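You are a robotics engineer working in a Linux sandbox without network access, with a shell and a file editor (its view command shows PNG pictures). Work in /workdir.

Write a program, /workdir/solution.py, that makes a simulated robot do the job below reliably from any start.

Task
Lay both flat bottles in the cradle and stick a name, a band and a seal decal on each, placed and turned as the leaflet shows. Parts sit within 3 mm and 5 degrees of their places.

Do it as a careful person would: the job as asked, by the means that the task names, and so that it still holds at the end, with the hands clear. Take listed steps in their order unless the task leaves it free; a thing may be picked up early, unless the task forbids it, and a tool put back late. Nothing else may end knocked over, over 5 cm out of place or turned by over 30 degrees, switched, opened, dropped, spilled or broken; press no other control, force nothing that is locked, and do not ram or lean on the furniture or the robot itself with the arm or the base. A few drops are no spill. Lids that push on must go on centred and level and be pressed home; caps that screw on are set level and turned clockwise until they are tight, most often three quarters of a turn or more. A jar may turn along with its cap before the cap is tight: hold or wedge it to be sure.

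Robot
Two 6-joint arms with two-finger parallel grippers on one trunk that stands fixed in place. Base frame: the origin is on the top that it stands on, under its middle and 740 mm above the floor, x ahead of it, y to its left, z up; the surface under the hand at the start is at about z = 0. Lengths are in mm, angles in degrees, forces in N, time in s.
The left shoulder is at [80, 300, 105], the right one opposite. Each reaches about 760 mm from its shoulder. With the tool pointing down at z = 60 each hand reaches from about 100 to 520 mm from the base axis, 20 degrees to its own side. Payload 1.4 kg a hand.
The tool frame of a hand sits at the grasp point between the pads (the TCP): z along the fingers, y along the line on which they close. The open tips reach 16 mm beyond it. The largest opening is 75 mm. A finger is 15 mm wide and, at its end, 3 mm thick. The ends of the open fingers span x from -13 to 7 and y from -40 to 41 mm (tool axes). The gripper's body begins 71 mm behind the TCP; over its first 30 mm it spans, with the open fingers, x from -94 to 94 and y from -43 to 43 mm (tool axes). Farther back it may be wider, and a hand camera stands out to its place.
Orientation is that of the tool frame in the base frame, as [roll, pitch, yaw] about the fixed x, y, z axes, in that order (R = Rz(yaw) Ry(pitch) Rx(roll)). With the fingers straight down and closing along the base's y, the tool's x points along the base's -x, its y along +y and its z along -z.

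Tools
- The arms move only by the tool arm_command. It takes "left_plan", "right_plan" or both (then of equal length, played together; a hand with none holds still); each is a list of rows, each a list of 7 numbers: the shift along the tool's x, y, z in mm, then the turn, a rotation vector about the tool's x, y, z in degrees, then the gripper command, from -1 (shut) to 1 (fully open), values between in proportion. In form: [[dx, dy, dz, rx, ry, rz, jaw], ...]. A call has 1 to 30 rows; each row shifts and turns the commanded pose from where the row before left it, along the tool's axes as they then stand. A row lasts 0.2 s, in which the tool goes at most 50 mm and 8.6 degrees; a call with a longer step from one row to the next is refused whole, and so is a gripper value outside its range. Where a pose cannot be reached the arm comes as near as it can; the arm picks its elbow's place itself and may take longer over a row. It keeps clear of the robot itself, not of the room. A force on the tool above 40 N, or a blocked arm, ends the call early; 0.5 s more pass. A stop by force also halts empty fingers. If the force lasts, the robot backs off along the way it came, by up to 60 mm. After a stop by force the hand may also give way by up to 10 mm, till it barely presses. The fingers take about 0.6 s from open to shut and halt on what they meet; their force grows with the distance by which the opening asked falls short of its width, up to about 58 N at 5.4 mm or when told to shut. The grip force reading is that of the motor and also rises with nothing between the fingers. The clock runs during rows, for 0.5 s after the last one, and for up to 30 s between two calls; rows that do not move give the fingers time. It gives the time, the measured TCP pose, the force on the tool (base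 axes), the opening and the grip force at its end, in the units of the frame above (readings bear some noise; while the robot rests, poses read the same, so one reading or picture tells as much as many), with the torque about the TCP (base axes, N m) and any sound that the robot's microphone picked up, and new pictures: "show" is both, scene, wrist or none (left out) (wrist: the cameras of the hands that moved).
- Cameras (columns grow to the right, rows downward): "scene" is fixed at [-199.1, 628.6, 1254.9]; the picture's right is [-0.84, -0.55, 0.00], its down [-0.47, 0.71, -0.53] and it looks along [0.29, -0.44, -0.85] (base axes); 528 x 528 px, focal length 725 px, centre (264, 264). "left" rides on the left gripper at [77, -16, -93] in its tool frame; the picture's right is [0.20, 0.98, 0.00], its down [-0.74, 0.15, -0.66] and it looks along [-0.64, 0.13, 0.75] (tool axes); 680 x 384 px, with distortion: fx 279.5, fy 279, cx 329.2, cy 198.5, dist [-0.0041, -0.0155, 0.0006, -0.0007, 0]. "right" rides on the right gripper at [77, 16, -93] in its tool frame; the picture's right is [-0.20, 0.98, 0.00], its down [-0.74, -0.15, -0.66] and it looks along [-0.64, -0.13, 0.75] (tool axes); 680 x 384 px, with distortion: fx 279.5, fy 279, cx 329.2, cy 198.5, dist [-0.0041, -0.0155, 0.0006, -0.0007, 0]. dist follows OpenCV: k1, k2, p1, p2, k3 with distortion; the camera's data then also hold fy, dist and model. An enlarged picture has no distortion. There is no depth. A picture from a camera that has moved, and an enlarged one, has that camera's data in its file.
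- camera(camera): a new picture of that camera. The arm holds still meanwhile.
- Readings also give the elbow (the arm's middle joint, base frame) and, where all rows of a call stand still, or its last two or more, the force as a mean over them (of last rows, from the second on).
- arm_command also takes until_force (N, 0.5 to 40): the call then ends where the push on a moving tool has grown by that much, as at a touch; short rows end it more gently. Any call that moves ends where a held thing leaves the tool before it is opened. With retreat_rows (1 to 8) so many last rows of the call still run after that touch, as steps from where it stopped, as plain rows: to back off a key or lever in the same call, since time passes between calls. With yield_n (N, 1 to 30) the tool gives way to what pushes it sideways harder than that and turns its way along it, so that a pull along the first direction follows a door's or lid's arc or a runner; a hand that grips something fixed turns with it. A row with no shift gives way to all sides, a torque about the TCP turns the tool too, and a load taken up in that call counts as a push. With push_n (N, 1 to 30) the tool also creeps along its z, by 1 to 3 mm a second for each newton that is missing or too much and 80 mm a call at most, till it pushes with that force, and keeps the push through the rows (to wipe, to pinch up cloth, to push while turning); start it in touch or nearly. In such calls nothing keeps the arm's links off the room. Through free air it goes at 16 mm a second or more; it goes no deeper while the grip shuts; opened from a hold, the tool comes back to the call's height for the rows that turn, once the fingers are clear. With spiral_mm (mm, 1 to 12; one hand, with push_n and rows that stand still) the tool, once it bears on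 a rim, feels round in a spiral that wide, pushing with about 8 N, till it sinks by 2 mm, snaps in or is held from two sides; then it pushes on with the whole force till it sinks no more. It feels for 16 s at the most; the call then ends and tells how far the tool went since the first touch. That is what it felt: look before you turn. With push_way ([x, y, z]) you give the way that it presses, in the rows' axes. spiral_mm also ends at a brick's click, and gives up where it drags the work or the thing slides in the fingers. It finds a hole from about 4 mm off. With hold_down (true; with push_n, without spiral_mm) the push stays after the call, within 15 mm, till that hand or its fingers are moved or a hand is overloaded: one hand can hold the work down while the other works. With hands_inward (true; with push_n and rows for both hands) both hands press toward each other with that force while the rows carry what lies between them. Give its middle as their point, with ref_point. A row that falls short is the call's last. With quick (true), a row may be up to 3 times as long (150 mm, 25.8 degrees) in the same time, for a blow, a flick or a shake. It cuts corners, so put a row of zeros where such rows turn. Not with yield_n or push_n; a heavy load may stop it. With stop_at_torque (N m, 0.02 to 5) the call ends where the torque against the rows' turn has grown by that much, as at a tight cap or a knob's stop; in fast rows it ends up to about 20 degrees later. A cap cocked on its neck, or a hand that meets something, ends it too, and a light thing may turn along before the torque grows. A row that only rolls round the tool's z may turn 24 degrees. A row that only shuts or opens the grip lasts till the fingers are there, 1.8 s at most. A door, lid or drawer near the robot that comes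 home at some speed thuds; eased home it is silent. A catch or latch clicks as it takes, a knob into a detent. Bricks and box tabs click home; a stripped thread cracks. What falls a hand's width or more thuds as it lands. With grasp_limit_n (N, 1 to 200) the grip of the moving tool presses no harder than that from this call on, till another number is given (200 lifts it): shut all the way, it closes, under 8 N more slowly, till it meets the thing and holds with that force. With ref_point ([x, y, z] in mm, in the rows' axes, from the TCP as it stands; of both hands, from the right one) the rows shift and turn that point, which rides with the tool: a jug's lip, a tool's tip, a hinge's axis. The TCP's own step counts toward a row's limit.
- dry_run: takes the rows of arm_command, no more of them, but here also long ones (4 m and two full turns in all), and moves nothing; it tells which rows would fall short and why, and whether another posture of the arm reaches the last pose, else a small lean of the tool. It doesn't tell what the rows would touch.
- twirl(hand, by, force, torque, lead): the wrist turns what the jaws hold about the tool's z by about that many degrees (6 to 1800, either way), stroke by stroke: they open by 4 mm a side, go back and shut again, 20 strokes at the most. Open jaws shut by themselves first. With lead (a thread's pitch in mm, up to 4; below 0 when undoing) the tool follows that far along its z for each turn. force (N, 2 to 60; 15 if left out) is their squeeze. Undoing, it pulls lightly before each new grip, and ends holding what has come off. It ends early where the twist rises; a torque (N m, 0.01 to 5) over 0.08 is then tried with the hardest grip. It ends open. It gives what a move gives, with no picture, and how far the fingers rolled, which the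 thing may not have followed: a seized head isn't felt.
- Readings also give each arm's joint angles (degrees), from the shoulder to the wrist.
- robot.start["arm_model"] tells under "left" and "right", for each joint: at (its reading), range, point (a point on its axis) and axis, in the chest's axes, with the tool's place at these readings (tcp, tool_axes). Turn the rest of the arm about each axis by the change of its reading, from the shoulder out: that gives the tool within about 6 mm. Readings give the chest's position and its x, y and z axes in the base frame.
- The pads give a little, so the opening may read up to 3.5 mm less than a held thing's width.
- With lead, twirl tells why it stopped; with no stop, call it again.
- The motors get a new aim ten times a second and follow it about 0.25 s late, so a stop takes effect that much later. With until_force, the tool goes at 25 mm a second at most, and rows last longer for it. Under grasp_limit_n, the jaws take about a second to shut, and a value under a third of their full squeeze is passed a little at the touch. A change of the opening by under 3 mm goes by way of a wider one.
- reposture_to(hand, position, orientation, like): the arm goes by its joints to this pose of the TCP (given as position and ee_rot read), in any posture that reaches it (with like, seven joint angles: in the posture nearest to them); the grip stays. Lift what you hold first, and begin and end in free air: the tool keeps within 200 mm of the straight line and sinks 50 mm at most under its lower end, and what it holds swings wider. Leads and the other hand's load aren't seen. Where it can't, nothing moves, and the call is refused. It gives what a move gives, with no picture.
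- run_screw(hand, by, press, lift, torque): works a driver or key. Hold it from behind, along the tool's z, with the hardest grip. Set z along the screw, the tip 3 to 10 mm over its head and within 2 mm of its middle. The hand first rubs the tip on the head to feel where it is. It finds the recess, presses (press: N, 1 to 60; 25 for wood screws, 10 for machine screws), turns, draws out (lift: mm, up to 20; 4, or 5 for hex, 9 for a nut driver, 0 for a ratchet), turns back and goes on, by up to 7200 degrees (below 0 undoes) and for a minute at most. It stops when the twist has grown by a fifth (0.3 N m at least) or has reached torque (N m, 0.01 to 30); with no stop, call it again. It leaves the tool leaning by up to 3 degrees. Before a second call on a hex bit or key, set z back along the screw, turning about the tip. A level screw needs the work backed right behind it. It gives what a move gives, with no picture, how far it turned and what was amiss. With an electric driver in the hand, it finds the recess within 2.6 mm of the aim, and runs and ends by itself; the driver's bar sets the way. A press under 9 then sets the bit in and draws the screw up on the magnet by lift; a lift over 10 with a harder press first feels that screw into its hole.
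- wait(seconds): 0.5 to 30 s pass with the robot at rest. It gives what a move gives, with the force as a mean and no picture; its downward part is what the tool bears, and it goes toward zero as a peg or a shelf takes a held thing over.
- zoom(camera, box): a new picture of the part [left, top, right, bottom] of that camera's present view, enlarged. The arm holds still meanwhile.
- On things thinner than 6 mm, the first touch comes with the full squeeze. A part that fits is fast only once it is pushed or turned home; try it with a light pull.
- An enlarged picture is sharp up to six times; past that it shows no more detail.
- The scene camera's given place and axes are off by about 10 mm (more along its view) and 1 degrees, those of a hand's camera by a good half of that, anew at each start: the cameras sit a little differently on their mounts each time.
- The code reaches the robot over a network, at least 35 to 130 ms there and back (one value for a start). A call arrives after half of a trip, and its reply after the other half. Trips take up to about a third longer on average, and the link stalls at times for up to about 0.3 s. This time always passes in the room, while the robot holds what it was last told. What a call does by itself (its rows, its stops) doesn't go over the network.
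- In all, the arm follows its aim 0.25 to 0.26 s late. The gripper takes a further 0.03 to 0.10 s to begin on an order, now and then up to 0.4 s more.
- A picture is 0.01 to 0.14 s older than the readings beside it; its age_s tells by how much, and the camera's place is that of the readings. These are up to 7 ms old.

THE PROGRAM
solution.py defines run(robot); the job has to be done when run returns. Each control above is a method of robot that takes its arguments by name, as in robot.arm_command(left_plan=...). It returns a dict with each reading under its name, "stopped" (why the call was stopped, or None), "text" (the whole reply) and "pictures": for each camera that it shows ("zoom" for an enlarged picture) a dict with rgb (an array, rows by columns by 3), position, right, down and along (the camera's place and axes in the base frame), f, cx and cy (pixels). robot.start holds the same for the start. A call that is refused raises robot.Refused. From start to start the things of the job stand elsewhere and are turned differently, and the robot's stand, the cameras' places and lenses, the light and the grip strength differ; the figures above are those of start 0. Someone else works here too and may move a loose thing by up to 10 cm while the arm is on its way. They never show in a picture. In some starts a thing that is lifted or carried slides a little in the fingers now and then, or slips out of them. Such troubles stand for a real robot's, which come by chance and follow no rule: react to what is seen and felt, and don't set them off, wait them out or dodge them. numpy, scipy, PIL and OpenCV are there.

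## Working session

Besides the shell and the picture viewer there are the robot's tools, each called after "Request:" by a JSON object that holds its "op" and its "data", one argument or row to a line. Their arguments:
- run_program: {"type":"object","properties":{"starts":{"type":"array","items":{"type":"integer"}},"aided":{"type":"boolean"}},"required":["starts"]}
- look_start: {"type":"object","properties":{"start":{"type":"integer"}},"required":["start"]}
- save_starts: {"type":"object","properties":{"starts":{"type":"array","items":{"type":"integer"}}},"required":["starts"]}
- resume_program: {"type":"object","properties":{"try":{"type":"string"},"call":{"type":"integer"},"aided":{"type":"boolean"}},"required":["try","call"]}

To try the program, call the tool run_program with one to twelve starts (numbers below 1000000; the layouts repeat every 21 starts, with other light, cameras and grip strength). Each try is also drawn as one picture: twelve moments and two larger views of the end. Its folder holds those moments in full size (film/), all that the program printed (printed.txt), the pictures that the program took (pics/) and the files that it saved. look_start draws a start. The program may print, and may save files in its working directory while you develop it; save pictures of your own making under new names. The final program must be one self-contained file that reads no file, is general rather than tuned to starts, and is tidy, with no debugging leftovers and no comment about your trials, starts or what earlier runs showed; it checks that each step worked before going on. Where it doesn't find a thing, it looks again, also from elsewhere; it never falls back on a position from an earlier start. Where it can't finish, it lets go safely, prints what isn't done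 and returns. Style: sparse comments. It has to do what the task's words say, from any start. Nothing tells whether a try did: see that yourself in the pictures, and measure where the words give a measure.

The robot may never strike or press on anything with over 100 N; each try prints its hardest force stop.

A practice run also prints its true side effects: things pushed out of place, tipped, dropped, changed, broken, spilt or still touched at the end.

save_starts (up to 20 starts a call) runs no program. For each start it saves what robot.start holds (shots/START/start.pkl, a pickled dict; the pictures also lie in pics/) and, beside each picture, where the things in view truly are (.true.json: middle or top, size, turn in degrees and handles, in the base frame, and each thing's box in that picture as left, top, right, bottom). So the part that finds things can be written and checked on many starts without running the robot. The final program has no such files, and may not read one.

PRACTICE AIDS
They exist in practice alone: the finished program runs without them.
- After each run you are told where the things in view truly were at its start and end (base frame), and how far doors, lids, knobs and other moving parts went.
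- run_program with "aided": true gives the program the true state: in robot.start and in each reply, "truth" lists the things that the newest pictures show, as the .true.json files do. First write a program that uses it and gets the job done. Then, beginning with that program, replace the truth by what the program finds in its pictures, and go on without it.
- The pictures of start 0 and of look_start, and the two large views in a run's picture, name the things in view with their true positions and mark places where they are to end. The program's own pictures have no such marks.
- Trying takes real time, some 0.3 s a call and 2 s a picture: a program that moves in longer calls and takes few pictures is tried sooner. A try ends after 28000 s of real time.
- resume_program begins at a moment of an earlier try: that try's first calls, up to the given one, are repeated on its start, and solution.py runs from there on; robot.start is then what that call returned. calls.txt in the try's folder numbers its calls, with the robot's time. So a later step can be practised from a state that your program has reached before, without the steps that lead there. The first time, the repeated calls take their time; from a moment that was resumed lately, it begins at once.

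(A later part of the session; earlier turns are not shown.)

```bash
cd /workdir && cat dev/bottles.py dev/feeders.py
```

```text
# ---------------------------------------------------------------- the bottles

BOTTLE_BALLS = np.array([(x, y, 17, 19) for x in range(-72, 60, 22) for y in (-13, 13)] + [(75, 0, 17, 16)], float)


class Loader(Scout):
    """Lays the bottles in the cradle."""

    def seat_error(self, side):
        D = inv(self.seat(side)) @ self.belief.thing(("bottle", side))
        return np.r_[D[:3, 3], yaw_of(D)]

    def seated(self, side, slack=1.0):
        self.locate(("bottle", side))
        note("seat error", side, self.seat_error(side))
        return (np.abs(self.seat_error(side)) < np.array([1.6, 2, 1, 2]) * slack).all()

    def load(self, side):
        key = ("bottle", side)
        for attempt in range(7):
            try:
                if self.seated(side, 1 + attempt / 12):
                    return
                options = self.choose_grasp(key, self.seat(side))
                if not options:
                    raise Trouble("no grasp fits")
                grasp, source = options[0][1], self.belief.thing(key)
                note("grasp", options[0])
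                try:
                    self.take_bottle(key, grasp)
                    self.put_bottle(key, grasp.hand, lambda: self.seat(side), self.check_hold)
                except Trouble as trouble:
                    note("TROUBLE", trouble)
                    if grasp.hand in self.holding and self.opening(grasp.hand) > 50:
                        self.put_bottle(key, grasp.hand, lambda: source, lambda h: None)
                    raise
            except Trouble as trouble:
                note("TROUBLE", trouble)
                self.free_hands()
        raise Trouble("it won't lie in the cradle")

    def take_bottle(self, key, grasp):
        h, held = grasp.hand, ("held", grasp.hand)

        def goal(z=0.0):
            return shifted(self.grasp_pose(self.belief.thing(key), grasp), z=z)

        self.park(OTHER[h])
        self.grip(h, 75)
        self.travel_to(h, goal(HOVER))
        for height in (HOVER, HOVER, 0):
            self.reach(h, goal(height), 6, 1.5, 3)
            if not self.confirm(self.shoot(h), key):
                raise Trouble("the bottle isn't where it was")
        if self.reach(h, goal(), 4, 1.5, 4) > 4:
            raise Trouble("the hand doesn't get down to the bottle")
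        self.grip(h, 0, grasp_limit_n=200)
        if not 52 < self.opening(h) < 61:
            raise Trouble("the bottle wasn't grasped")
        seen, aimed = inv(self.tool(h)) @ self.belief.thing(key), inv(self.grasp_pose(np.eye(4), grasp))
        x, _, z = (inv(aimed) @ seen)[:3, 3]
        self.belief.rest[held] = aimed @ pose(None, (x, 0, z))
        self.belief.set(held, (1.5, 0.4, 1.5, 0.6, 1.5, 0.6))
        self.belief.rest[key] = 0.0
        self.belief.forget(key)
        self.holding[h] = key, np.c_[apply(self.belief.thing(held), BOTTLE_BALLS[:, :3]), BOTTLE_BALLS[:, 3]]
        if not self.glide(h, [shifted(self.tool(h), z=HOVER)], 8):
            raise Trouble("the bottle couldn't be lifted")
        self.check_hold(h)

    def check_hold(self, h):
        """Looks where the bottle sits in the fingers, and where the hand is."""
        view, held = self.shoot(h), ("held", h)
        for slide in (0.5, 4, 10):
            if self.opening(h) < 50:
                break
            self.belief.loosen(held, (slide, 0.05, slide, 0.05, slide, 0.05))
            if held in self.update(view)[0]:
                note("held", self.belief.x[self.belief.at[held]])
                self.holding[h][1][:, :3] = apply(self.belief.thing(held), BOTTLE_BALLS[:, :3])
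                return
        raise Trouble("the bottle isn't held as it should be")

    def put_bottle(self, key, h, place, check):
        held = ("held", h)

        def goal(x, z):
            return place() @ pose(None, (x, 0, z)) @ inv(self.belief.thing(held))

        self.travel_to(h, goal(3, HOVER))
        for x, z, tol in ((3, HOVER - 10, 2), (3, 22, 0.9), (1, 3, 0.9)):
            check(h)
            self.reach(h, goal(x, z), 4, tol, 5)
        check(h)
        self.reach(h, goal(0, 0), 2, 0.8, 5)
        B, T = self.belief, self.tool(h) @ self.belief.thing(held)
        self.grip(h, 75)
        del self.holding[h]
        B.forget(held)
        B.set(key, (1.5, 1.5, 1), (T[0, 3], T[1, 3], yaw_of(T)))
        B.rest[key] = float(place()[2, 3])
        self.glide(h, [shifted(self.tool(h), z=HOVER)], 8)

    def free_hands(self):
        """Rises from wherever a step has failed; only a decal is kept hold of."""
        for h in SIDE:
            if h in self.holding and self.holding[h][0][0] == "bottle":
                self.grip(h, 75)
                del self.holding[h]
                self.belief.forget(("held", h))
            for _ in range(6):
                if self.space(h).clearance(self.q(h)) > 15:
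                    break
                try:
                    self.glide(h, [shifted(self.tool(h), z=12)], 6)
                except Trouble:
                    break


# ---------------------------------------------------------------- the feeders

Hold = namedtuple("Hold", "hand end tilt")
HOLDS = [Hold(h, end, tilt) for tilt in (55, 65, 45) for h in SIDE for end in (1, -1)]
FEEDER_FOOT = np.array([(x, y, 0) for x in np.linspace(-25, 39, 5) for y in np.linspace(-65, 65, 9)])
FEEDER_BRIM = np.array([(-62, y, 0) for y in (-45, -20, 5, 30, 55)] + [(-41, -66, 0), (-41, 66, 0)])
POSTS = np.array([(0, 0, 0, 45), (60, 300, 0, 55), (60, -300, 0, 55)])
# spots on a feeder's plain walls, their x pointing into it
WALL_SPOTS = [flat_pose(39.5, y, 180, 22) for y in (-50, 50)] + [
    flat_pose(x, 65 * end, -90 * end, 22) for x in (-12, 7, 26) for end in (1, -1)]
MOST_LAG = np.array([6, 6, 6, 22, 22, 14])


def hold_pose(feeder, hold, out=0.0, back=0.0):
    """The fingers reach round one end of a feeder's body, under the plate that juts out over it."""
    depth, tilt = 34 - 0.3 * hold.tilt, math.radians(hold.tilt)
    height = min(40, 65 - (depth + 1) * math.tan(tilt) - 7 / math.cos(tilt))
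    R = rot("z", -90 * hold.end) @ rot("y", 90 + hold.tilt) @ rot("z", 180)
    return feeder @ pose(R, (7, hold.end * (65 - depth + out), height) - R @ (TIP + (0, 0, back)))


def astray(T, home):
    """How far a thing is from its home, as a share of what still counts as in its place."""
    return max(np.divide(apart(T, home), (50, 30)))


def stages(start, goal):
    n = int(max(np.divide(apart(start, goal), (15, 8)))) + 1
    return [between(start, goal, k / n) for k in range(n + 1)]


def pushed(start, spot, slant, mm, radius=65.0):
    """Places through which a feeder goes as a fingertip pushes it at a spot, at a slant to the wall."""
    places, way = [start], spot[:3, :3] @ rot("z", slant)[:, 0]
    turn = np.cross(spot[:3, 3] - (7, 0, 0), way)[2] / radius ** 2
    for _ in range(int(mm / 8)):
        places.append(places[-1] @ flat_pose(*8 * way[:2], math.degrees(8 * turn)))
    return places


class Mover(Loader):
    """Slides a feeder to where its decals are in reach, and back again."""

    def __init__(self, robot):
        super().__init__(robot)
        self.homes = {}

    def floor_gap(self, key, T):
        """How far a feeder at T keeps from all else on the table."""
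        thing = self.belief.thing
        plots = [(thing(CRADLE), (-96, -112), (92, 112)), (thing(CRADLE), (135, -73), (165, 73))]
        plots += [(thing(CRADLE), (x - 13, -136), (x + 13, 136)) for x in (-60, 60)]
        plots += [(flat_pose(60, 300 * s, 0), (-40, -102), (40, 102)) for s in (1, -1)]
        plots.append((flat_pose(345, 0, 0), (0, -420), (300, 420)) if self.leaflet is None
                     else (self.leaflet, (-10, -218), (300, 218)))
        sizes = {"feeder": ((-62, -66), (41, 66)), "bottle": ((-87, -29), (87, 29))}
        plots += [(thing(other), *sizes[other[0]]) for other in self.things() if other not in (key, CRADLE)]
        gaps = [ball_gaps(np.c_[apply(T, FEEDER_BRIM), FEEDER_BRIM[:, 2]], POSTS).min()]
        for frame, low, high in plots:
            p = apply(inv(frame) @ T, FEEDER_FOOT)[:, :2]
            gaps.append(np.linalg.norm(np.maximum(np.maximum(low - p, p - high), 0), axis=1).min())
        return min(gaps)

    def free_way(self, key, places):
        need = np.clip(self.floor_gap(key, places[0]) - 3, 0.5, 6)
        return all(self.floor_gap(key, T) > need for T in places[:0:-1])

    def choose_hold(self, key, places, limit=12.0):
        """The least awkward hold in which a hand can take a feeder through the places, and its cost."""
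        best = (limit, None)
        for hold in HOLDS:
            steps = [(hold_pose(T, hold, *off), 75) for T in places for off in ((0, 0), (10, 40))]
            strain = self.strain(hold.hand, steps, key) if best[0] > 0 else None
            if strain is not None and strain < best[0]:
                best = strain, hold
        return best

    def lead(self, h, T, tries):
        """Drives a loaded arm to a true pose by leading it the more the farther it stays behind."""
        for _ in range(tries):
            q, miss = self.q(h), tip_error(self.tool(h), T)
            note("   lead", miss.round(1), (self.cmd[h] - q).round(1), self.reply[h + "_ft_force"])
            if np.linalg.norm(miss[:3]) < 4 and abs(miss[5]) < 3:
                break
            lag = np.clip(self.cmd[h] - q + np.clip(self.belief.joints(h, T) - q, -5, 5), -MOST_LAG, MOST_LAG)
            if not self.follow(h, [self.cmd[h], np.clip(q + lag, LIMITS[:, 0] + 1, LIMITS[:, 1] - 1)], 6):
                raise Trouble("the feeder doesn't slide")

    def close_in(self, h, key, gap, poses):
        """Goes through tool poses given in a feeder's frame, with a look before each."""
        self.park(OTHER[h])
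        self.grip(h, gap)
        self.travel_to(h, self.belief.thing(key) @ poses[0])
        for T in poses:
            if not self.expect(h, key) and T is poses[0]:
                raise Trouble("the feeder can't be made out")
            self.reach(h, self.belief.thing(key) @ T, 4, 1.5, 3)
        self.homes.setdefault(key, self.belief.thing(key))

    def convey(self, h, key, places, grip, lift):
        try:
            for T in places[1:]:
                self.lead(h, shifted(T @ grip, z=lift), 5 if T is places[-1] else 2)
        finally:
            self.ease(h)
            T = self.tool(h) @ inv(grip)
            self.belief.set(key, (5, 5, 5), (*T[:2, 3], yaw_of(T)))
            note("  conveyed", self.belief.x[self.belief.at[key]], truth(self, "feeder"))

    def drag(self, key, hold, goal):
        h, poses = hold.hand, [hold_pose(np.eye(4), hold, *off) for off in ((10, 40), (10, 0), (0, 0))]
        self.close_in(h, key, 75, poses)
        try:
            self.grip(h, 0, grasp_limit_n=200)
            if not 60 < self.opening(h) < 71:
                raise Trouble("the feeder wasn't grasped")
            start = self.belief.thing(key)
            self.convey(h, key, stages(start, goal), inv(start) @ self.tool(h), 3)
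        finally:
            self.grip(h, 75)
            self.glide(h, [self.tool(h) @ inv(poses[2]) @ T for T in poses[1::-1]], 5)

    def choose_touch(self, key, spot, places):
        """A hand, and its poses in the feeder's frame on the way to pushing at a spot."""
        options = []
        for h, roll, tilt in itertools.product(SIDE, (0, 90, -90, 45, -45), (14, 22)):
            R = rot("y", 180 - tilt) @ rot("z", 180 + roll)
            poses = [spot @ pose(R, off - R @ TIP) for off in ((-26, 0, 62), (-12, 0, 0), (-4, 0, 0))]
            strains = [self.supposing(key, T, self.strain, h, [(T @ P, 0) for P in poses[:2]]) for T in places]
            if None not in strains and max(strains) < 14:
                options.append((max(strains), len(options), h, poses))
        return min(options)[2:] if options else None

    def nudge(self, key):
        """Pushes a feeder that stands too near an arm's foot toward where that arm can get hold of it."""
        start, hold = self.belief.thing(key), Hold(key[1], SIDE[key[1]], 65)
        space, plans = self.space(hold.hand, 75, key, parked_balls(OTHER[hold.hand])), []
        spots = [spot for spot in WALL_SPOTS if self.choose_touch(key, spot, [start])]

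        def elbow_room(T):
            qs = [self.belief.joints(hold.hand, hold_pose(T, hold, *off)) for off in ((0, 0), (10, 40))]
            return min([32] + [space.robot_gaps(q).min() if joint_room(q) > -60 else -99 for q in qs])

        def pushes(T):
            ways = [(spot, pushed(T, spot, slant, mm)) for spot in spots for slant in (-25, 0, 25) for mm in (16, 32)]
            return [(spot, places) for spot, places in ways if self.free_way(key, places)]

        for spot, places in pushes(start):
            ends = [elbow_room(more[-1]) - len(more) - 3 for _, more in pushes(places[-1])]
            plans.append((max(ends + [elbow_room(places[-1])]) - len(places), spot, places))
        for gain, spot, places in sorted(plans, key=lambda p: -p[0]):
            touch = gain > elbow_room(start) - 5 and self.choose_touch(key, spot, places[-1:] + [start])
            if touch:
                h, poses = touch
                note("nudge", h, spot[:2, 3], gain, elbow_room(start), places[-1][:2, 3], yaw_of(places[-1]))
                self.close_in(h, key, 0, poses[:2])
                self.convey(h, key, [self.belief.thing(key) @ inv(start) @ T for T in places], poses[2], 0)
                self.glide(h, [self.tool(h) @ inv(poses[2]) @ T for T in poses[1::-1]], 5)
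                return
        raise Trouble("no hand can get at the feeder")

    def effort(self, lays, limit):
        """What it costs to take the decals from their feeder to the bottle; infinite beyond the limit."""
        total = sum(ways[0][0] for ways in lays.values())
        for decal, ways in lays.items():
            cost, pinch = self.choose_pinch(decal, ways, limit - total + ways[0][0])
            if pinch is None:
                return np.inf
            total += cost - ways[0][0]
        return total

    def better_place(self, key, lays, limit):
        start, goals, best = self.belief.thing(key), [], (limit, None, None)
        for x, y, yaw in itertools.product(range(210, 345, 20), range(-75, 76, 25), range(-36, 37, 12)):
            goal = flat_pose(x, start[1, 3] + y, yaw)
            goals.append((np.dot(apart(start, goal), (0.08, 0.12)), goal))
        for price, goal in sorted(goals, key=lambda g: g[0]):
            places = stages(start, goal)
            if self.floor_gap(key, goal) > 12:
                cost = price + self.supposing(key, goal, self.effort, lays, best[0] - price)
                if cost < best[0] and self.free_way(key, places):
                    hold = self.choose_hold(key, [start, between(start, goal, 0.5), goal])[1]
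                    if hold:
                        best = cost, hold, goal
        note("better place", best[0], best[1], best[2] is not None and (best[2][:2, 3], yaw_of(best[2])))
        return best[1:]

    def present(self, side):
        """Slides a feeder to a better place if its decals are out of reach or hard to get at."""
        key = ("feeder", side)
        lays = {decal: self.ways_to_lay(decal) for decal, (feeder, _) in self.slots.items() if feeder == side}
        if not all(lays.values()):
            raise Trouble("no hand can reach the bottle")
        for _ in range(8):
            self.locate(key)
            effort = self.effort(lays, 300)
            note("effort", side, effort, self.belief.x[self.belief.at[key]])
            if self.choose_hold(key, [self.belief.thing(key)], 4)[1]:
                hold, goal = self.better_place(key, lays, min(effort - 30, 250))
                if hold is None:
                    return
                self.drag(key, hold, goal)
            elif effort == np.inf:
                self.nudge(key)
            else:
                return

    def put_back(self, key):
        """Slides a feeder back to where it stood, or as near to that as a hand can hold it. Tells if it is near."""
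        home = self.homes[key]
        goals = [shifted(home @ flat_pose(0, 0, turn), x, y) for x in range(-30, 31, 6) for y in range(-30, 31, 10)
                 for turn in range(-20, 21, 5)]
        for left in range(4, -1, -1):
            self.locate(key)
            start = self.belief.thing(key)
            note("astray", key, astray(start, home))
            if astray(start, home) < 0.3 or not left:
                break
            for goal in sorted(goals, key=lambda T: astray(T, home) + 0.01 * sum(apart(T, home))):
                if astray(goal, home) < min(astray(start, home) - 0.15, 0.7):
                    hold = self.choose_hold(key, [start, between(start, goal, 0.5), goal], 4)[1]
                    if hold and self.free_way(key, stages(start, goal)):
                        self.drag(key, hold, goal)
                        break
            else:
                break
        return astray(start, home) < 0.9
```

```bash
cd /workdir && cat dev/decals.py dev/devtools.py
```

```text
# ---------------------------------------------------------------- the decals

DABS = {"name": [(0, 0), (14, 0), (26, 0), (-14, 0), (-26, 0)],
        "band": [(0, 0), (10, 0), (18, 0), (-10, 0), (-18, 0)],
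        "seal": [(0, 0), (10, 0), (-10, 0), (0, 8), (0, -8)]}


class Labeller(Mover):
    """Peels the decals off their feeders and sticks them on."""

    def __init__(self, robot):
        super().__init__(robot)
        self.prints = {}

    def close_up(self, h, T, kind, margin):
        return self.shoot(h, patch(T, DECALS[kind].length / 2 + margin, DECALS[kind].width / 2 + margin, 0))

    def learn(self, side):
        """Takes the look of a feeder's decals while they are still untouched."""
        key, places, decals = ("feeder", side), [], [(kind, side) for kind in DECALS]
        for _ in range(3):
            h = self.locate(key, away=places).stance.hand
            view = self.shoot(h, patch(self.on_feeder(decals[0]), 40, 68, 0))
            self.update(view, [key])
            for decal in decals:
                look = Print(decal[0], view, inv(self.belief.camera(view)) @ self.on_feeder(decal))
                note("print", decal, round(look.quality, 1))
                if decal not in self.prints or look.quality > self.prints[decal].quality:
                    self.prints[decal] = look
            if min(self.prints[decal].quality for decal in decals) > 6:
                return
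            places.append(view.told[:3, 3])

    def measure(self, view, decal, place, **options):
        found = self.prints[decal].find(view, inv(self.belief.camera(view)) @ place, **options)
        note("measure", view.stance.hand[0], decal, round(found[0], 2), found[1], round(found[2], 1), "true", relative(self, decal), truth(self, decal[0]))
        return found

    def gauge(self, h, decal, **options):
        """Measures a decal against its bottle, both in one enlarged picture."""
        key = ("bottle", decal[1])
        self.belief.loosen(key, 0.3)
        view = self.shoot(h, self.extent(key))
        self.update(view, [key])
        return self.measure(view, decal, self.on_bottle(decal), **options)

    def find_on_feeder(self, decal):
        side, places = self.slots[decal][0], []
        for reach in (9, 20, 30):
            view = self.locate(("feeder", side), away=places)
            close = self.close_up(view.stance.hand, self.on_feeder(decal), decal[0], reach + 3)
            score, offset, _ = self.measure(close, decal, self.on_feeder(decal), reach=reach)
            if score > 0.55:
                if np.abs(offset).max() > 1.2:
                    self.slots[decal] = side, self.slots[decal][1] @ flat_pose(*offset)
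                return
            places.append(view.told[:3, 3])
        del self.slots[decal]
        raise Trouble("the decal is no longer on its feeder")

    def peel(self, decal, pinch):
        """Scoops up the overhanging flap and pulls the decal off. Gives the fingertips' distance from the fold."""
        h, kind, key, pitch = pinch.hand, decal[0], ("feeder", self.slots[decal][0]), pinch.pick
        gaps, way = scoop_path(kind, pitch, pinch.skew)

        def at(tip):
            return pinch_pose(fold_frame(self.on_feeder(decal), kind), pinch, pitch, *tip, self.gap[h])

        def still_there(reach=3):
            place = self.on_feeder(decal)
            return self.measure(self.close_up(h, place, kind, 12), decal, place, reach=reach)[0]

        self.park(OTHER[h])
        self.grip(h, gaps[0])
        self.travel_to(h, at(way[0] + 22 * ray(pitch) + (0, 10)))
        for tip in (way[0] + 22 * ray(pitch), way[0]):
            if not self.expect(h, key) and still_there() < 0.5:
                raise Trouble("the feeder isn't where it was")
            self.reach(h, at(tip), 4, 1.2, 4)
        self.update(self.shoot(h))
        self.reach(h, at(way[1] - (0.5, 0)), 2, 1.0)
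        self.glide(h, [at(tip) for tip in way[2:-1]], 2)
        for gap in gaps[1:]:
            self.reach(h, at(way[-1]), 2, 1.0, 4)
            self.spy("ready", decal, h)
            self.grip(h, gap, grasp_limit_n=6)
        self.grip(h, 0, grasp_limit_n=200)
        self.spy("shut", decal, h)
        tip = apply(inv(fold_frame(self.on_feeder(decal), kind)) @ self.tool(h), TIP)[[0, 2]]
        stand, rest = float(tip @ ray(pitch)), DECALS[kind].length - DECALS[kind].flap
        note("stand", tip, stand)
        arc = [tip + ((1, 0) + ray(pitch * t)) * (0.4 * rest, rest) for t in (0.25, 0.5, 0.75, 1)]
        self.glide(h, [at(tip) for tip in arc + [arc[-1] + (0, 15)]], 3)
        self.spy("peeled", decal, h)
        if np.linalg.norm(tip_error(self.tool(h), at(arc[-1] + (0, 15)))[:3]) > 9:
            self.glide(h, [at(arc[1])], 3)
            self.grip(h, gaps[0])
            raise Trouble("the decal doesn't come off")
        if still_there(14) > 0.5:
            raise Trouble("the decal stayed on the feeder")
        out = inv(at((0, 0)))[:3, :3] @ self.on_feeder(decal)[:3, :3] @ rot("y", pitch)[:, 0]
        self.holding[h] = decal, np.array([(*(TIP + out * s), 13) for s in np.arange(8, DECALS[kind].length - 12, 12)])
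        return stand

    def lay(self, decal, pinch, stand):
        """Draws the decal down from its far end, lifting it again until it lies right, and lets go of it."""
        h, kind, pitch, aim = pinch.hand, decal[0], pinch.lay, np.eye(4)
        arc, eyes = fold_path(kind, pitch, stand), [h]

        def at(tip):
            return pinch_pose(fold_frame(self.on_bottle(decal) @ aim, kind), pinch, pitch, *tip, 0)

        def post_lookout(away=()):
            poses = [at(tip) for tip in (arc[0], arc[-1] + (0, 22), (-DECALS[kind].flap - 6, 25))]
            cost, eye, q = self.lookout(decal, h, poses, away)
            note("lookout", cost)
            if cost < 130 + 80 * len(away):
                self.travel(eye, q, False)
                self.update(self.shoot(eye))
                eyes[:] = eye, h

        def observe():
            for attempt in range(3):
                for eye in eyes:
                    found = self.gauge(eye, decal, held=True, reach=9 + 4 * attempt)
                    if found[0] > (0.6, 0.5, 0.4)[attempt]:
                        return found[1:]
                post_lookout([(self.tool(eyes[0]) @ self.belief.mount(eyes[0]))[:3, 3]])
            raise Trouble("the decal can't be seen on the bottle")

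        self.travel_to(h, at(arc[-1] + (0, 22)))
        post_lookout()
        for z in (10, 3):
            self.update(self.shoot(h))
            self.reach(h, at(arc[-1] + (0, z)), 4, 1.5, 3)
        self.glide(h, [at(tip) for tip in arc[:1:-1]], 2.5)
        for attempt in range(10):
            self.update(self.shoot(h))
            self.settle(h, at(arc[2]), 0.7, 6)
            self.glide(h, [at(arc[1]), at(arc[0] - (0, 0.5))], 2)
            offset, height = observe()
            if math.hypot(*offset[:2]) < 1 + 0.1 * attempt and abs(offset[2]) < 2 + 0.15 * attempt or attempt == 9:
                break
            now = inv(self.on_bottle(decal)) @ self.tool(h) @ inv(at(arc[0])) @ self.on_bottle(decal) @ aim
            note("now", untwist(now), "aim", untwist(aim))
            lift = [shifted(self.tool(h), *(at(tip) - at(arc[0]))[:3, 3]) for tip in arc[1:4]]
            aim = inv(flat_pose(*offset)) @ flat_pose(*now[:2, 3], yaw_of(now))
            self.glide(h, lift + [at(arc[3]), at(arc[2])], 2.5)
        self.let_go(decal, pinch, self.on_bottle(decal) @ flat_pose(*offset), height)
        self.gauge(eyes[0], decal, held=True)

    def let_go(self, decal, pinch, place, height):
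        """Lowers the flap on the finger that its glue clings to, and draws that finger off level with the bottle."""
        snapshot(self, "letgo", decal, pinch, place, height)
        h, flap, frame, along = pinch.hand, DECALS[decal[0]].flap, fold_frame(place, decal[0]), ray(pinch.lay)
        T, low = self.tool(h), skim_height(pinch.lay, pinch.skew)
        tip = apply(inv(frame) @ T, TIP)[[0, 2]]
        depth = np.clip(flap - (tip - (0, np.clip(height, 0, 3))) @ along, 3, flap - 2)
        flattest = math.degrees(math.asin(min((low + depth * along[1]) / flap, 1)))
        wide = np.clip(depth * math.tan(math.radians(min(pinch.lay - flattest, 65))) + 4, 9, 13)
        start = tip + along[::-1] * (-wide / 2, wide / 2)
        way = [(flap + 1) * ray(angle) - depth * along for angle in np.linspace(pinch.lay - 20, flattest, 3)]
        way = np.minimum.accumulate([start] + [np.maximum(p, (-99, low)) for p in way + [(-flap - 4, low)]])[1:]
        note("let go", tip, round(depth, 1), round(flattest), round(wide), start, way.round(1).tolist())

        def at(lower):
            x, z = lower - start
            return shifted(T, *frame[:3, :3] @ (x, 0, z))

        self.spy("down", decal, h)
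        self.grip(h, wide)
        self.holding.pop(h, None)
        self.spy("open", decal, h)
        if not self.glide(h, [at(p) for p in way], 1):
            self.glide(h, [at(way[-1])], 1)
        self.spy("off", decal, h)
        self.glide(h, [at(way[-1] + (-2, 4)), at(way[-1] + (-2, 25))], 3)

    def dab_pose(self, decal, R, spot, z):
        """The shut fingertips' lowest part stands over a spot of the decal."""
        tips = np.r_[FINGER[:4], FINGER[:4] * (1, -1, 1)] @ R.T
        lowest = tips[tips[:, 2] < tips[:, 2].min() + 1].mean(0)
        return pose(R, apply(self.on_bottle(decal), (*spot, z)) - lowest)

    def choose_dab(self, decal):
        options = []
        for h, yaw, lean, tip in itertools.product(SIDE, range(0, 360, 90), (0, -12, 12, -24, 24, -36, 36), (0, -15, 15)):
            R = rot("z", yaw_of(self.on_bottle(decal)) + yaw) @ rot("x", lean) @ rot("y", 180 + tip)
            cost = 0.6 * abs(lean) + abs(tip) + 15 * (yaw % 180 == 0) + 10 * (np.abs(self.q(h) - PARK).max() < 5)
            if not options or cost < min(options)[0]:
                spots = DABS[decal[0]]
                steps = [(self.dab_pose(decal, R, spot, z), 0) for spot in spots[2::2] for z in (2, 25)]
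                strain = self.strain(h, steps)
                if strain is not None:
                    options.append((cost + strain, len(options), h, R))
        if not options:
            raise Trouble("no hand can press the decal on")
        return min(options)[2:]

    def press(self, decal):
        h, R = self.choose_dab(decal)
        note("dab", h, R[:, 2], R[:, 1])
        self.park(OTHER[h])
        self.grip(h, 0)
        self.travel_to(h, self.dab_pose(decal, R, (0, 0), 25))
        self.update(self.shoot(h))
        for spot in DABS[decal[0]]:
            for depth in (0, 2, 4):
                over = self.dab_pose(decal, R, spot, 7)
                self.glide(h, [shifted(self.tool(h), z=max(0, over[2, 3] - self.tool(h)[2, 3])), over,
                               shifted(over, z=-7.5 - depth)], 3)
                force = self.bear(h, 12)
                self.ease(h)
                if force > 7:
                    break
            else:
                raise Trouble("the decal couldn't be pressed on")
        self.glide(h, [shifted(self.tool(h), z=30)], 5)

    def inspect(self, decal):
        """The decal's distance from its place and its turn, or None if it isn't seen there."""
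        places = []
        for _ in range(3):
            view = self.locate(("bottle", decal[1]), away=places)
            score, (x, y, turn), _ = self.gauge(view.stance.hand, decal)
            if score > 0.6:
                return math.hypot(x, y), abs(turn)
            places.append(view.told[:3, 3])
        return None

    def fetch(self, decal, failed):
        """Picks a decal up, if possible in a way that hasn't failed yet."""
        self.find_on_feeder(decal)
        lays = [(least + 25 * failed.count(pinch[:3]), extra + 25 * failed.count(pinch[:3]), pinch)
                for least, extra, pinch in self.ways_to_lay(decal)]
        cost, pinch = self.choose_pinch(decal, sorted(lays))
        if pinch is None:
            self.present(self.slots[decal][0])
            raise Trouble("no hand can carry it there")
        note(decal, cost, pinch)
        failed.append(pinch[:3])
        stand = self.peel(decal, pinch)
        del self.slots[decal]
        return pinch, stand

    def stick(self, decal):
        failed, pinch = [], None
        for attempt in range(6):
            try:
                if decal in self.slots:
                    if not self.seated(decal[1], 1.6):
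                        self.load(decal[1])
                    pinch, stand = self.fetch(decal, failed)
                if pinch and pinch.hand in self.holding:
                    self.lay(decal, pinch, stand)
                if not self.inspect(decal):
                    break
                return self.press(decal)
            except Trouble as trouble:
                note("TROUBLE", decal, trouble)
                self.free_hands()
                if pinch:
                    pinch = pinch._replace(lay=min(pinch.lay + 5, 90))
        self.holding.clear()
        raise Trouble("it didn't get onto the bottle")

    def spy(self, *a):
        pass


# ---------------------------------------------------------------- the job

def attempt(job, what, step, *arguments):
    try:
        return step(*arguments)
    except (Trouble, job.robot.Refused) as trouble:
        print("Trouble with %s: %s" % (what, trouble))
        job.free_hands()


def work(job):
    """Does the job; gives what a last look finds undone."""
    decals = [(kind, side) for kind in DECALS for side in SIDE]
    job.survey()
    for side in SIDE:
        job.learn(side)
    for side in SIDE:
        attempt(job, "the %s bottle" % side, job.load, side)
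    checkpoint(job, "bottles")
    for side in SIDE:
        attempt(job, "the %s feeder" % side, job.present, side)
    checkpoint(job, "feeders")
    for decal in decals:
        attempt(job, "the %s %s" % decal[::-1], job.stick, decal)
        checkpoint(job, "".join(decal))
    undone = ["the %s feeder isn't back in its place" % key[1] for key in list(job.homes)
              if not attempt(job, "the %s feeder" % key[1], job.put_back, key)]
    for side in SIDE:
        if not attempt(job, "the %s bottle" % side, job.seated, side, 1.9):
            undone.append("the %s bottle isn't seated in the cradle" % side)
        for kind in DECALS:
            error = attempt(job, "the %s %s" % (side, kind), job.inspect, (kind, side))
            if not error or error[0] > 3 or error[1] > 5:
                undone.append("the %s %s isn't in its place" % (side, kind))
    return undone


_log = []
_ctr = [None]


def note(*a):
    if __name__ == "builtins" or globals().get("OFFLINE"):
        return print(*a)
    with open("log.txt", "a") as f:
        print(_ctr[0].n if _ctr[0] else "", *a, file=f)
    if str(a[0]).startswith("TROUBLE"):
        print(_ctr[0].n if _ctr[0] else "", *a)


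def overlay(E, v, reach=3):
    B = E.belief
    im = v.rgb[..., ::-1].copy()
    for s, p, n, uv in B.contours(v, [s for k in E.things(v.stance.hand) for s in E.solids(k)], B.x):
        off, st = find_edges(colour_map(v, s.colour), uv, n, reach, s.least)
        for u, o, t in zip(uv, off, st):
            cv2.circle(im, tuple((u * 16).round().astype(int)), 14, (0, 255, 0) if t > 0 and abs(o) < 1.1 else (0, 255, 255) if t > 0 else (255, 0, 255), -1, cv2.LINE_AA, 4)
    return im


def keep(name, rgb):
    import os
    os.makedirs("ov", exist_ok=True)
    cv2.imwrite("ov/%03d%s.jpg" % (_ctr[0].n if _ctr[0] else 0, name), np.clip(rgb, 0, 255).astype(np.uint8)[..., ::-1] if rgb.ndim == 3 else np.clip(rgb, 0, 255).astype(np.uint8))


def _update(self, view, keys=None, _f=Eyes.update):
    out = _f(self, view, keys)
    if _ctr[0]:
        keep("", overlay(self, view)[..., ::-1])
    return out


Eyes.update = _update


def dump(name, obj):
    import pickle

    class P(pickle.Pickler):
        def persistent_id(self, o):
            return o.__name__ if isinstance(o, type) and o in (Belief, View, Stance, globals().get("Pinch"), globals().get("Grasp"), globals().get("Print")) else None
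    with open(name + ".pkl", "wb") as f:
        P(f).dump(obj)


def undump(path):
    import pickle

    class U(pickle.Unpickler):
        def persistent_load(self, n):
            return globals()[n]
    return U(open(path, "rb")).load()


class Counter:
    def __init__(self, robot, n=0):
        self._r, self.n, self.truth = robot, n, {}
        _ctr[0] = self

    def __getattr__(self, k):
        a = getattr(self._r, k)
        if k in ("start", "Refused"):
            return a

        def f(**kw):
            self.n += 1
            with open("args.txt", "a") as out:
                print(repr((self.n, k, kw)), file=out)
            r = a(**kw)
            self.truth = r.get("truth") or self.truth
            return r
        return f


def checkpoint(job, name):
    job.reply = job.robot.wait(seconds=0.5)
    d = {k: v for k, v in job.__dict__.items() if k not in ("robot", "reply")}
    dump(name, (job.robot.n, d))
    note("CHECKPOINT", name, job.robot.n, "t", job.reply["t"])


def snapshot(job, name, *extra):
    d = {k: v for k, v in job.__dict__.items() if k not in ("robot", "reply")}
    dump("%s_%d" % (name, job.robot.n), (job.robot.n, dict(d, extra=extra)))


def restore(cls, robot, path):
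    n, d = undump(path)
    job = cls.__new__(cls)
    job.__dict__.update(d)
    job.robot, job.reply = Counter(robot, n), robot.start
    return job


def truth(job, word):
    return [(t["name"][:10], t["centre"], t["yaw"], t["tilt"]) for t in job.robot.truth if word in t["name"] and "carton" not in t["name"]]


def relative(job, decal):
    """True offset of a decal from its place on the bottle, in the decal's axes."""
    T = job.robot.truth
    b = [t for t in T if "bottle" in t["name"]]
    d = [t for t in T if decal[0] in t["name"] and "carton" not in t["name"]]
    if not b or not d:
        return None
    P = job.on_bottle(decal)[:2, 3]
    b, d = (min(l, key=lambda t: np.linalg.norm(t["centre"][:2] - P)) for l in (b, d))
    D = inv(flat_pose(*b["centre"][:2], b["yaw"] + 90) @ flat_pose(DECALS[decal[0]].along, 0, DECALS[decal[0]].turn)) @ flat_pose(*d["centre"][:2], d["yaw"] + 90 * (decal[0] == "name"))
    return (D[:2, 3].round(1).tolist(), round(yaw_of(D)), d["centre"][2], d["tilt"]) if np.linalg.norm(D[:2, 3]) < 40 else None


np.set_printoptions(precision=2, suppress=True, linewidth=170)
```

```bash
cd /workdir && cat tmp/ed.py tmp/l.sh tmp/w.sh tmp/v.sh tmp/p5.py dev/layouts.py; nproc; grep -h "bear" runs/06[5-9]*/log.txt runs/07*/log.txt | head -40; ls runs | tail -30
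```

```text
def edit(path,*pairs):
    s=open(path).read()
    for a,b in zip(pairs[::2],pairs[1::2]):
        assert s.count(a)==1,(path,a,s.count(a))
        s=s.replace(a,b)
    open(path,'w').write(s)
def between(path,a,b,new):
    s=open(path).read(); i=s.index(a); j=s.index(b,i) if b else len(s)
    open(path,'w').write(s[:i]+new+s[j:])
d=$(ls -d runs/$1* | tail -1); awk -v a=${2:-0} -v b=${3:-99999} '$1>=a && $1<=b' $d/log.txt | grep -v "${4:- fit\|settle\|print\|bear\|lead\|detect}" | sed "s/\[('.*//; s/np.float64//g; s/('\([a-z]*\)', '\(.\)[a-z]*')/\1-\2/g; s/  */ /g" | cut -c1-160
cd /workdir; for d in $(ls -d runs/* | tail -${1:-1}); do grep -v " fit\|settle" $d/log.txt | cut -c1-200; cat $d/printed.txt; done
cd /workdir; d=$(ls -d runs/* | tail -1); grep -v " fit\|settle" $d/log.txt | cut -c1-200; cat $d/printed.txt; python tmp/g.py ${1:-3} ${2:-0.6} $(ls $d/ov/*side_* | head -${3:-12})
import sys; sys.path.insert(0,'tmp')
from p1 import *
def fake(E):
    def put(key,T): E.homes.setdefault(key,E.belief.thing(key)); E.belief.set(key,(1,1,1),(*T[:2,3],yaw_of(T)))
    E.locate=lambda *a,**k:None; E.close_in=lambda *a:None; E.glide=lambda *a:None
    E.drag=lambda key,hold,goal:put(key,goal); E.convey=lambda h,key,places,*a:put(key,places[-1])
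for s in map(int,sys.argv[1:]):
    E=world(s); fake(E); print('== layout',s)
    for side in SIDE:
        t=time.time()
        try: E.present(side)
        except Trouble as e: print('TROUBLE',e)
        print('  ',side,[(k[0],c,p and tuple(p)) for k in DECALS for c,p in [E.choose_pinch((k,side),E.ways_to_lay((k,side)))]],round(time.time()-t),'s',flush=True)
    for key in list(E.homes): E.put_back(key)
import json
import functools
@functools.cache
def layout(s):
    T={}
    for c in ['scene','left','right']:
        for t in json.load(open(f'/workdir/shots/{s}/pics/000_{c}.true.json'))['things']:
            T[(t['name'],tuple(t['centre']))]=t
    L={'y0':{2:-60}.get(s)}
    for (n,c),t in T.items():
        if n=='decal squeegee': L['y0']=c[1]
    for (n,c),t in T.items():
        h='left' if c[1]>L['y0'] else 'right'
        if n=='decal feeder': L['feeder',h]=(c[0],c[1],t['yaw']+90)
        if n=='flat red bottle': L['bottle',h]=(c[0],c[1],t['yaw']+90)
        if n=='leaflet': L['leaflet']=(c[0],c[1],t['yaw']+90)
        for k in ('name','band','seal'):
            if n.endswith(k+' decal'): L[k,h]=c[:2]
    return L
2
556   bear [0.7, 0.7, 8.5] [-1.5 -0.5 -2.2 -0.1  0.5  0.2]
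557 side bear ([153, -28, 69], -90.0, 0) gap 0.0 tip [-6.4 -0.2  8.4] seen 0.94 [ 2.28 -0.69 -0.17] -0.3
555   bear [-0.3, -1.4, 3.9] [-0.5  0.1 -1.4 -0.1  0.2  0.1]
556 side bear ([153, -28, 69], -90.0, 0) gap 0.0 tip [-4.9 -0.3  9.7] seen 0.93 [ 2.14 -0.57 -0.15] -0.3
555   bear [-0.1, -2.1, 6.2] [-1.8 -0.1 -2.2 -0.   0.4  0.1]
053_start17
054_start4
055_start4
056_start4
057_start4
058_start4
059_start4
060_start4
061_start11
061_start3
061_start4
061_start8
062_start11
063_start11
064_start11
065_start11
066_start11
067_start11
068_start11
069_start11
070_start11
071_start11
072_start11
073_start1
073_start11
073_start3
073_start4
073_start7
073_start8
074_start3
```

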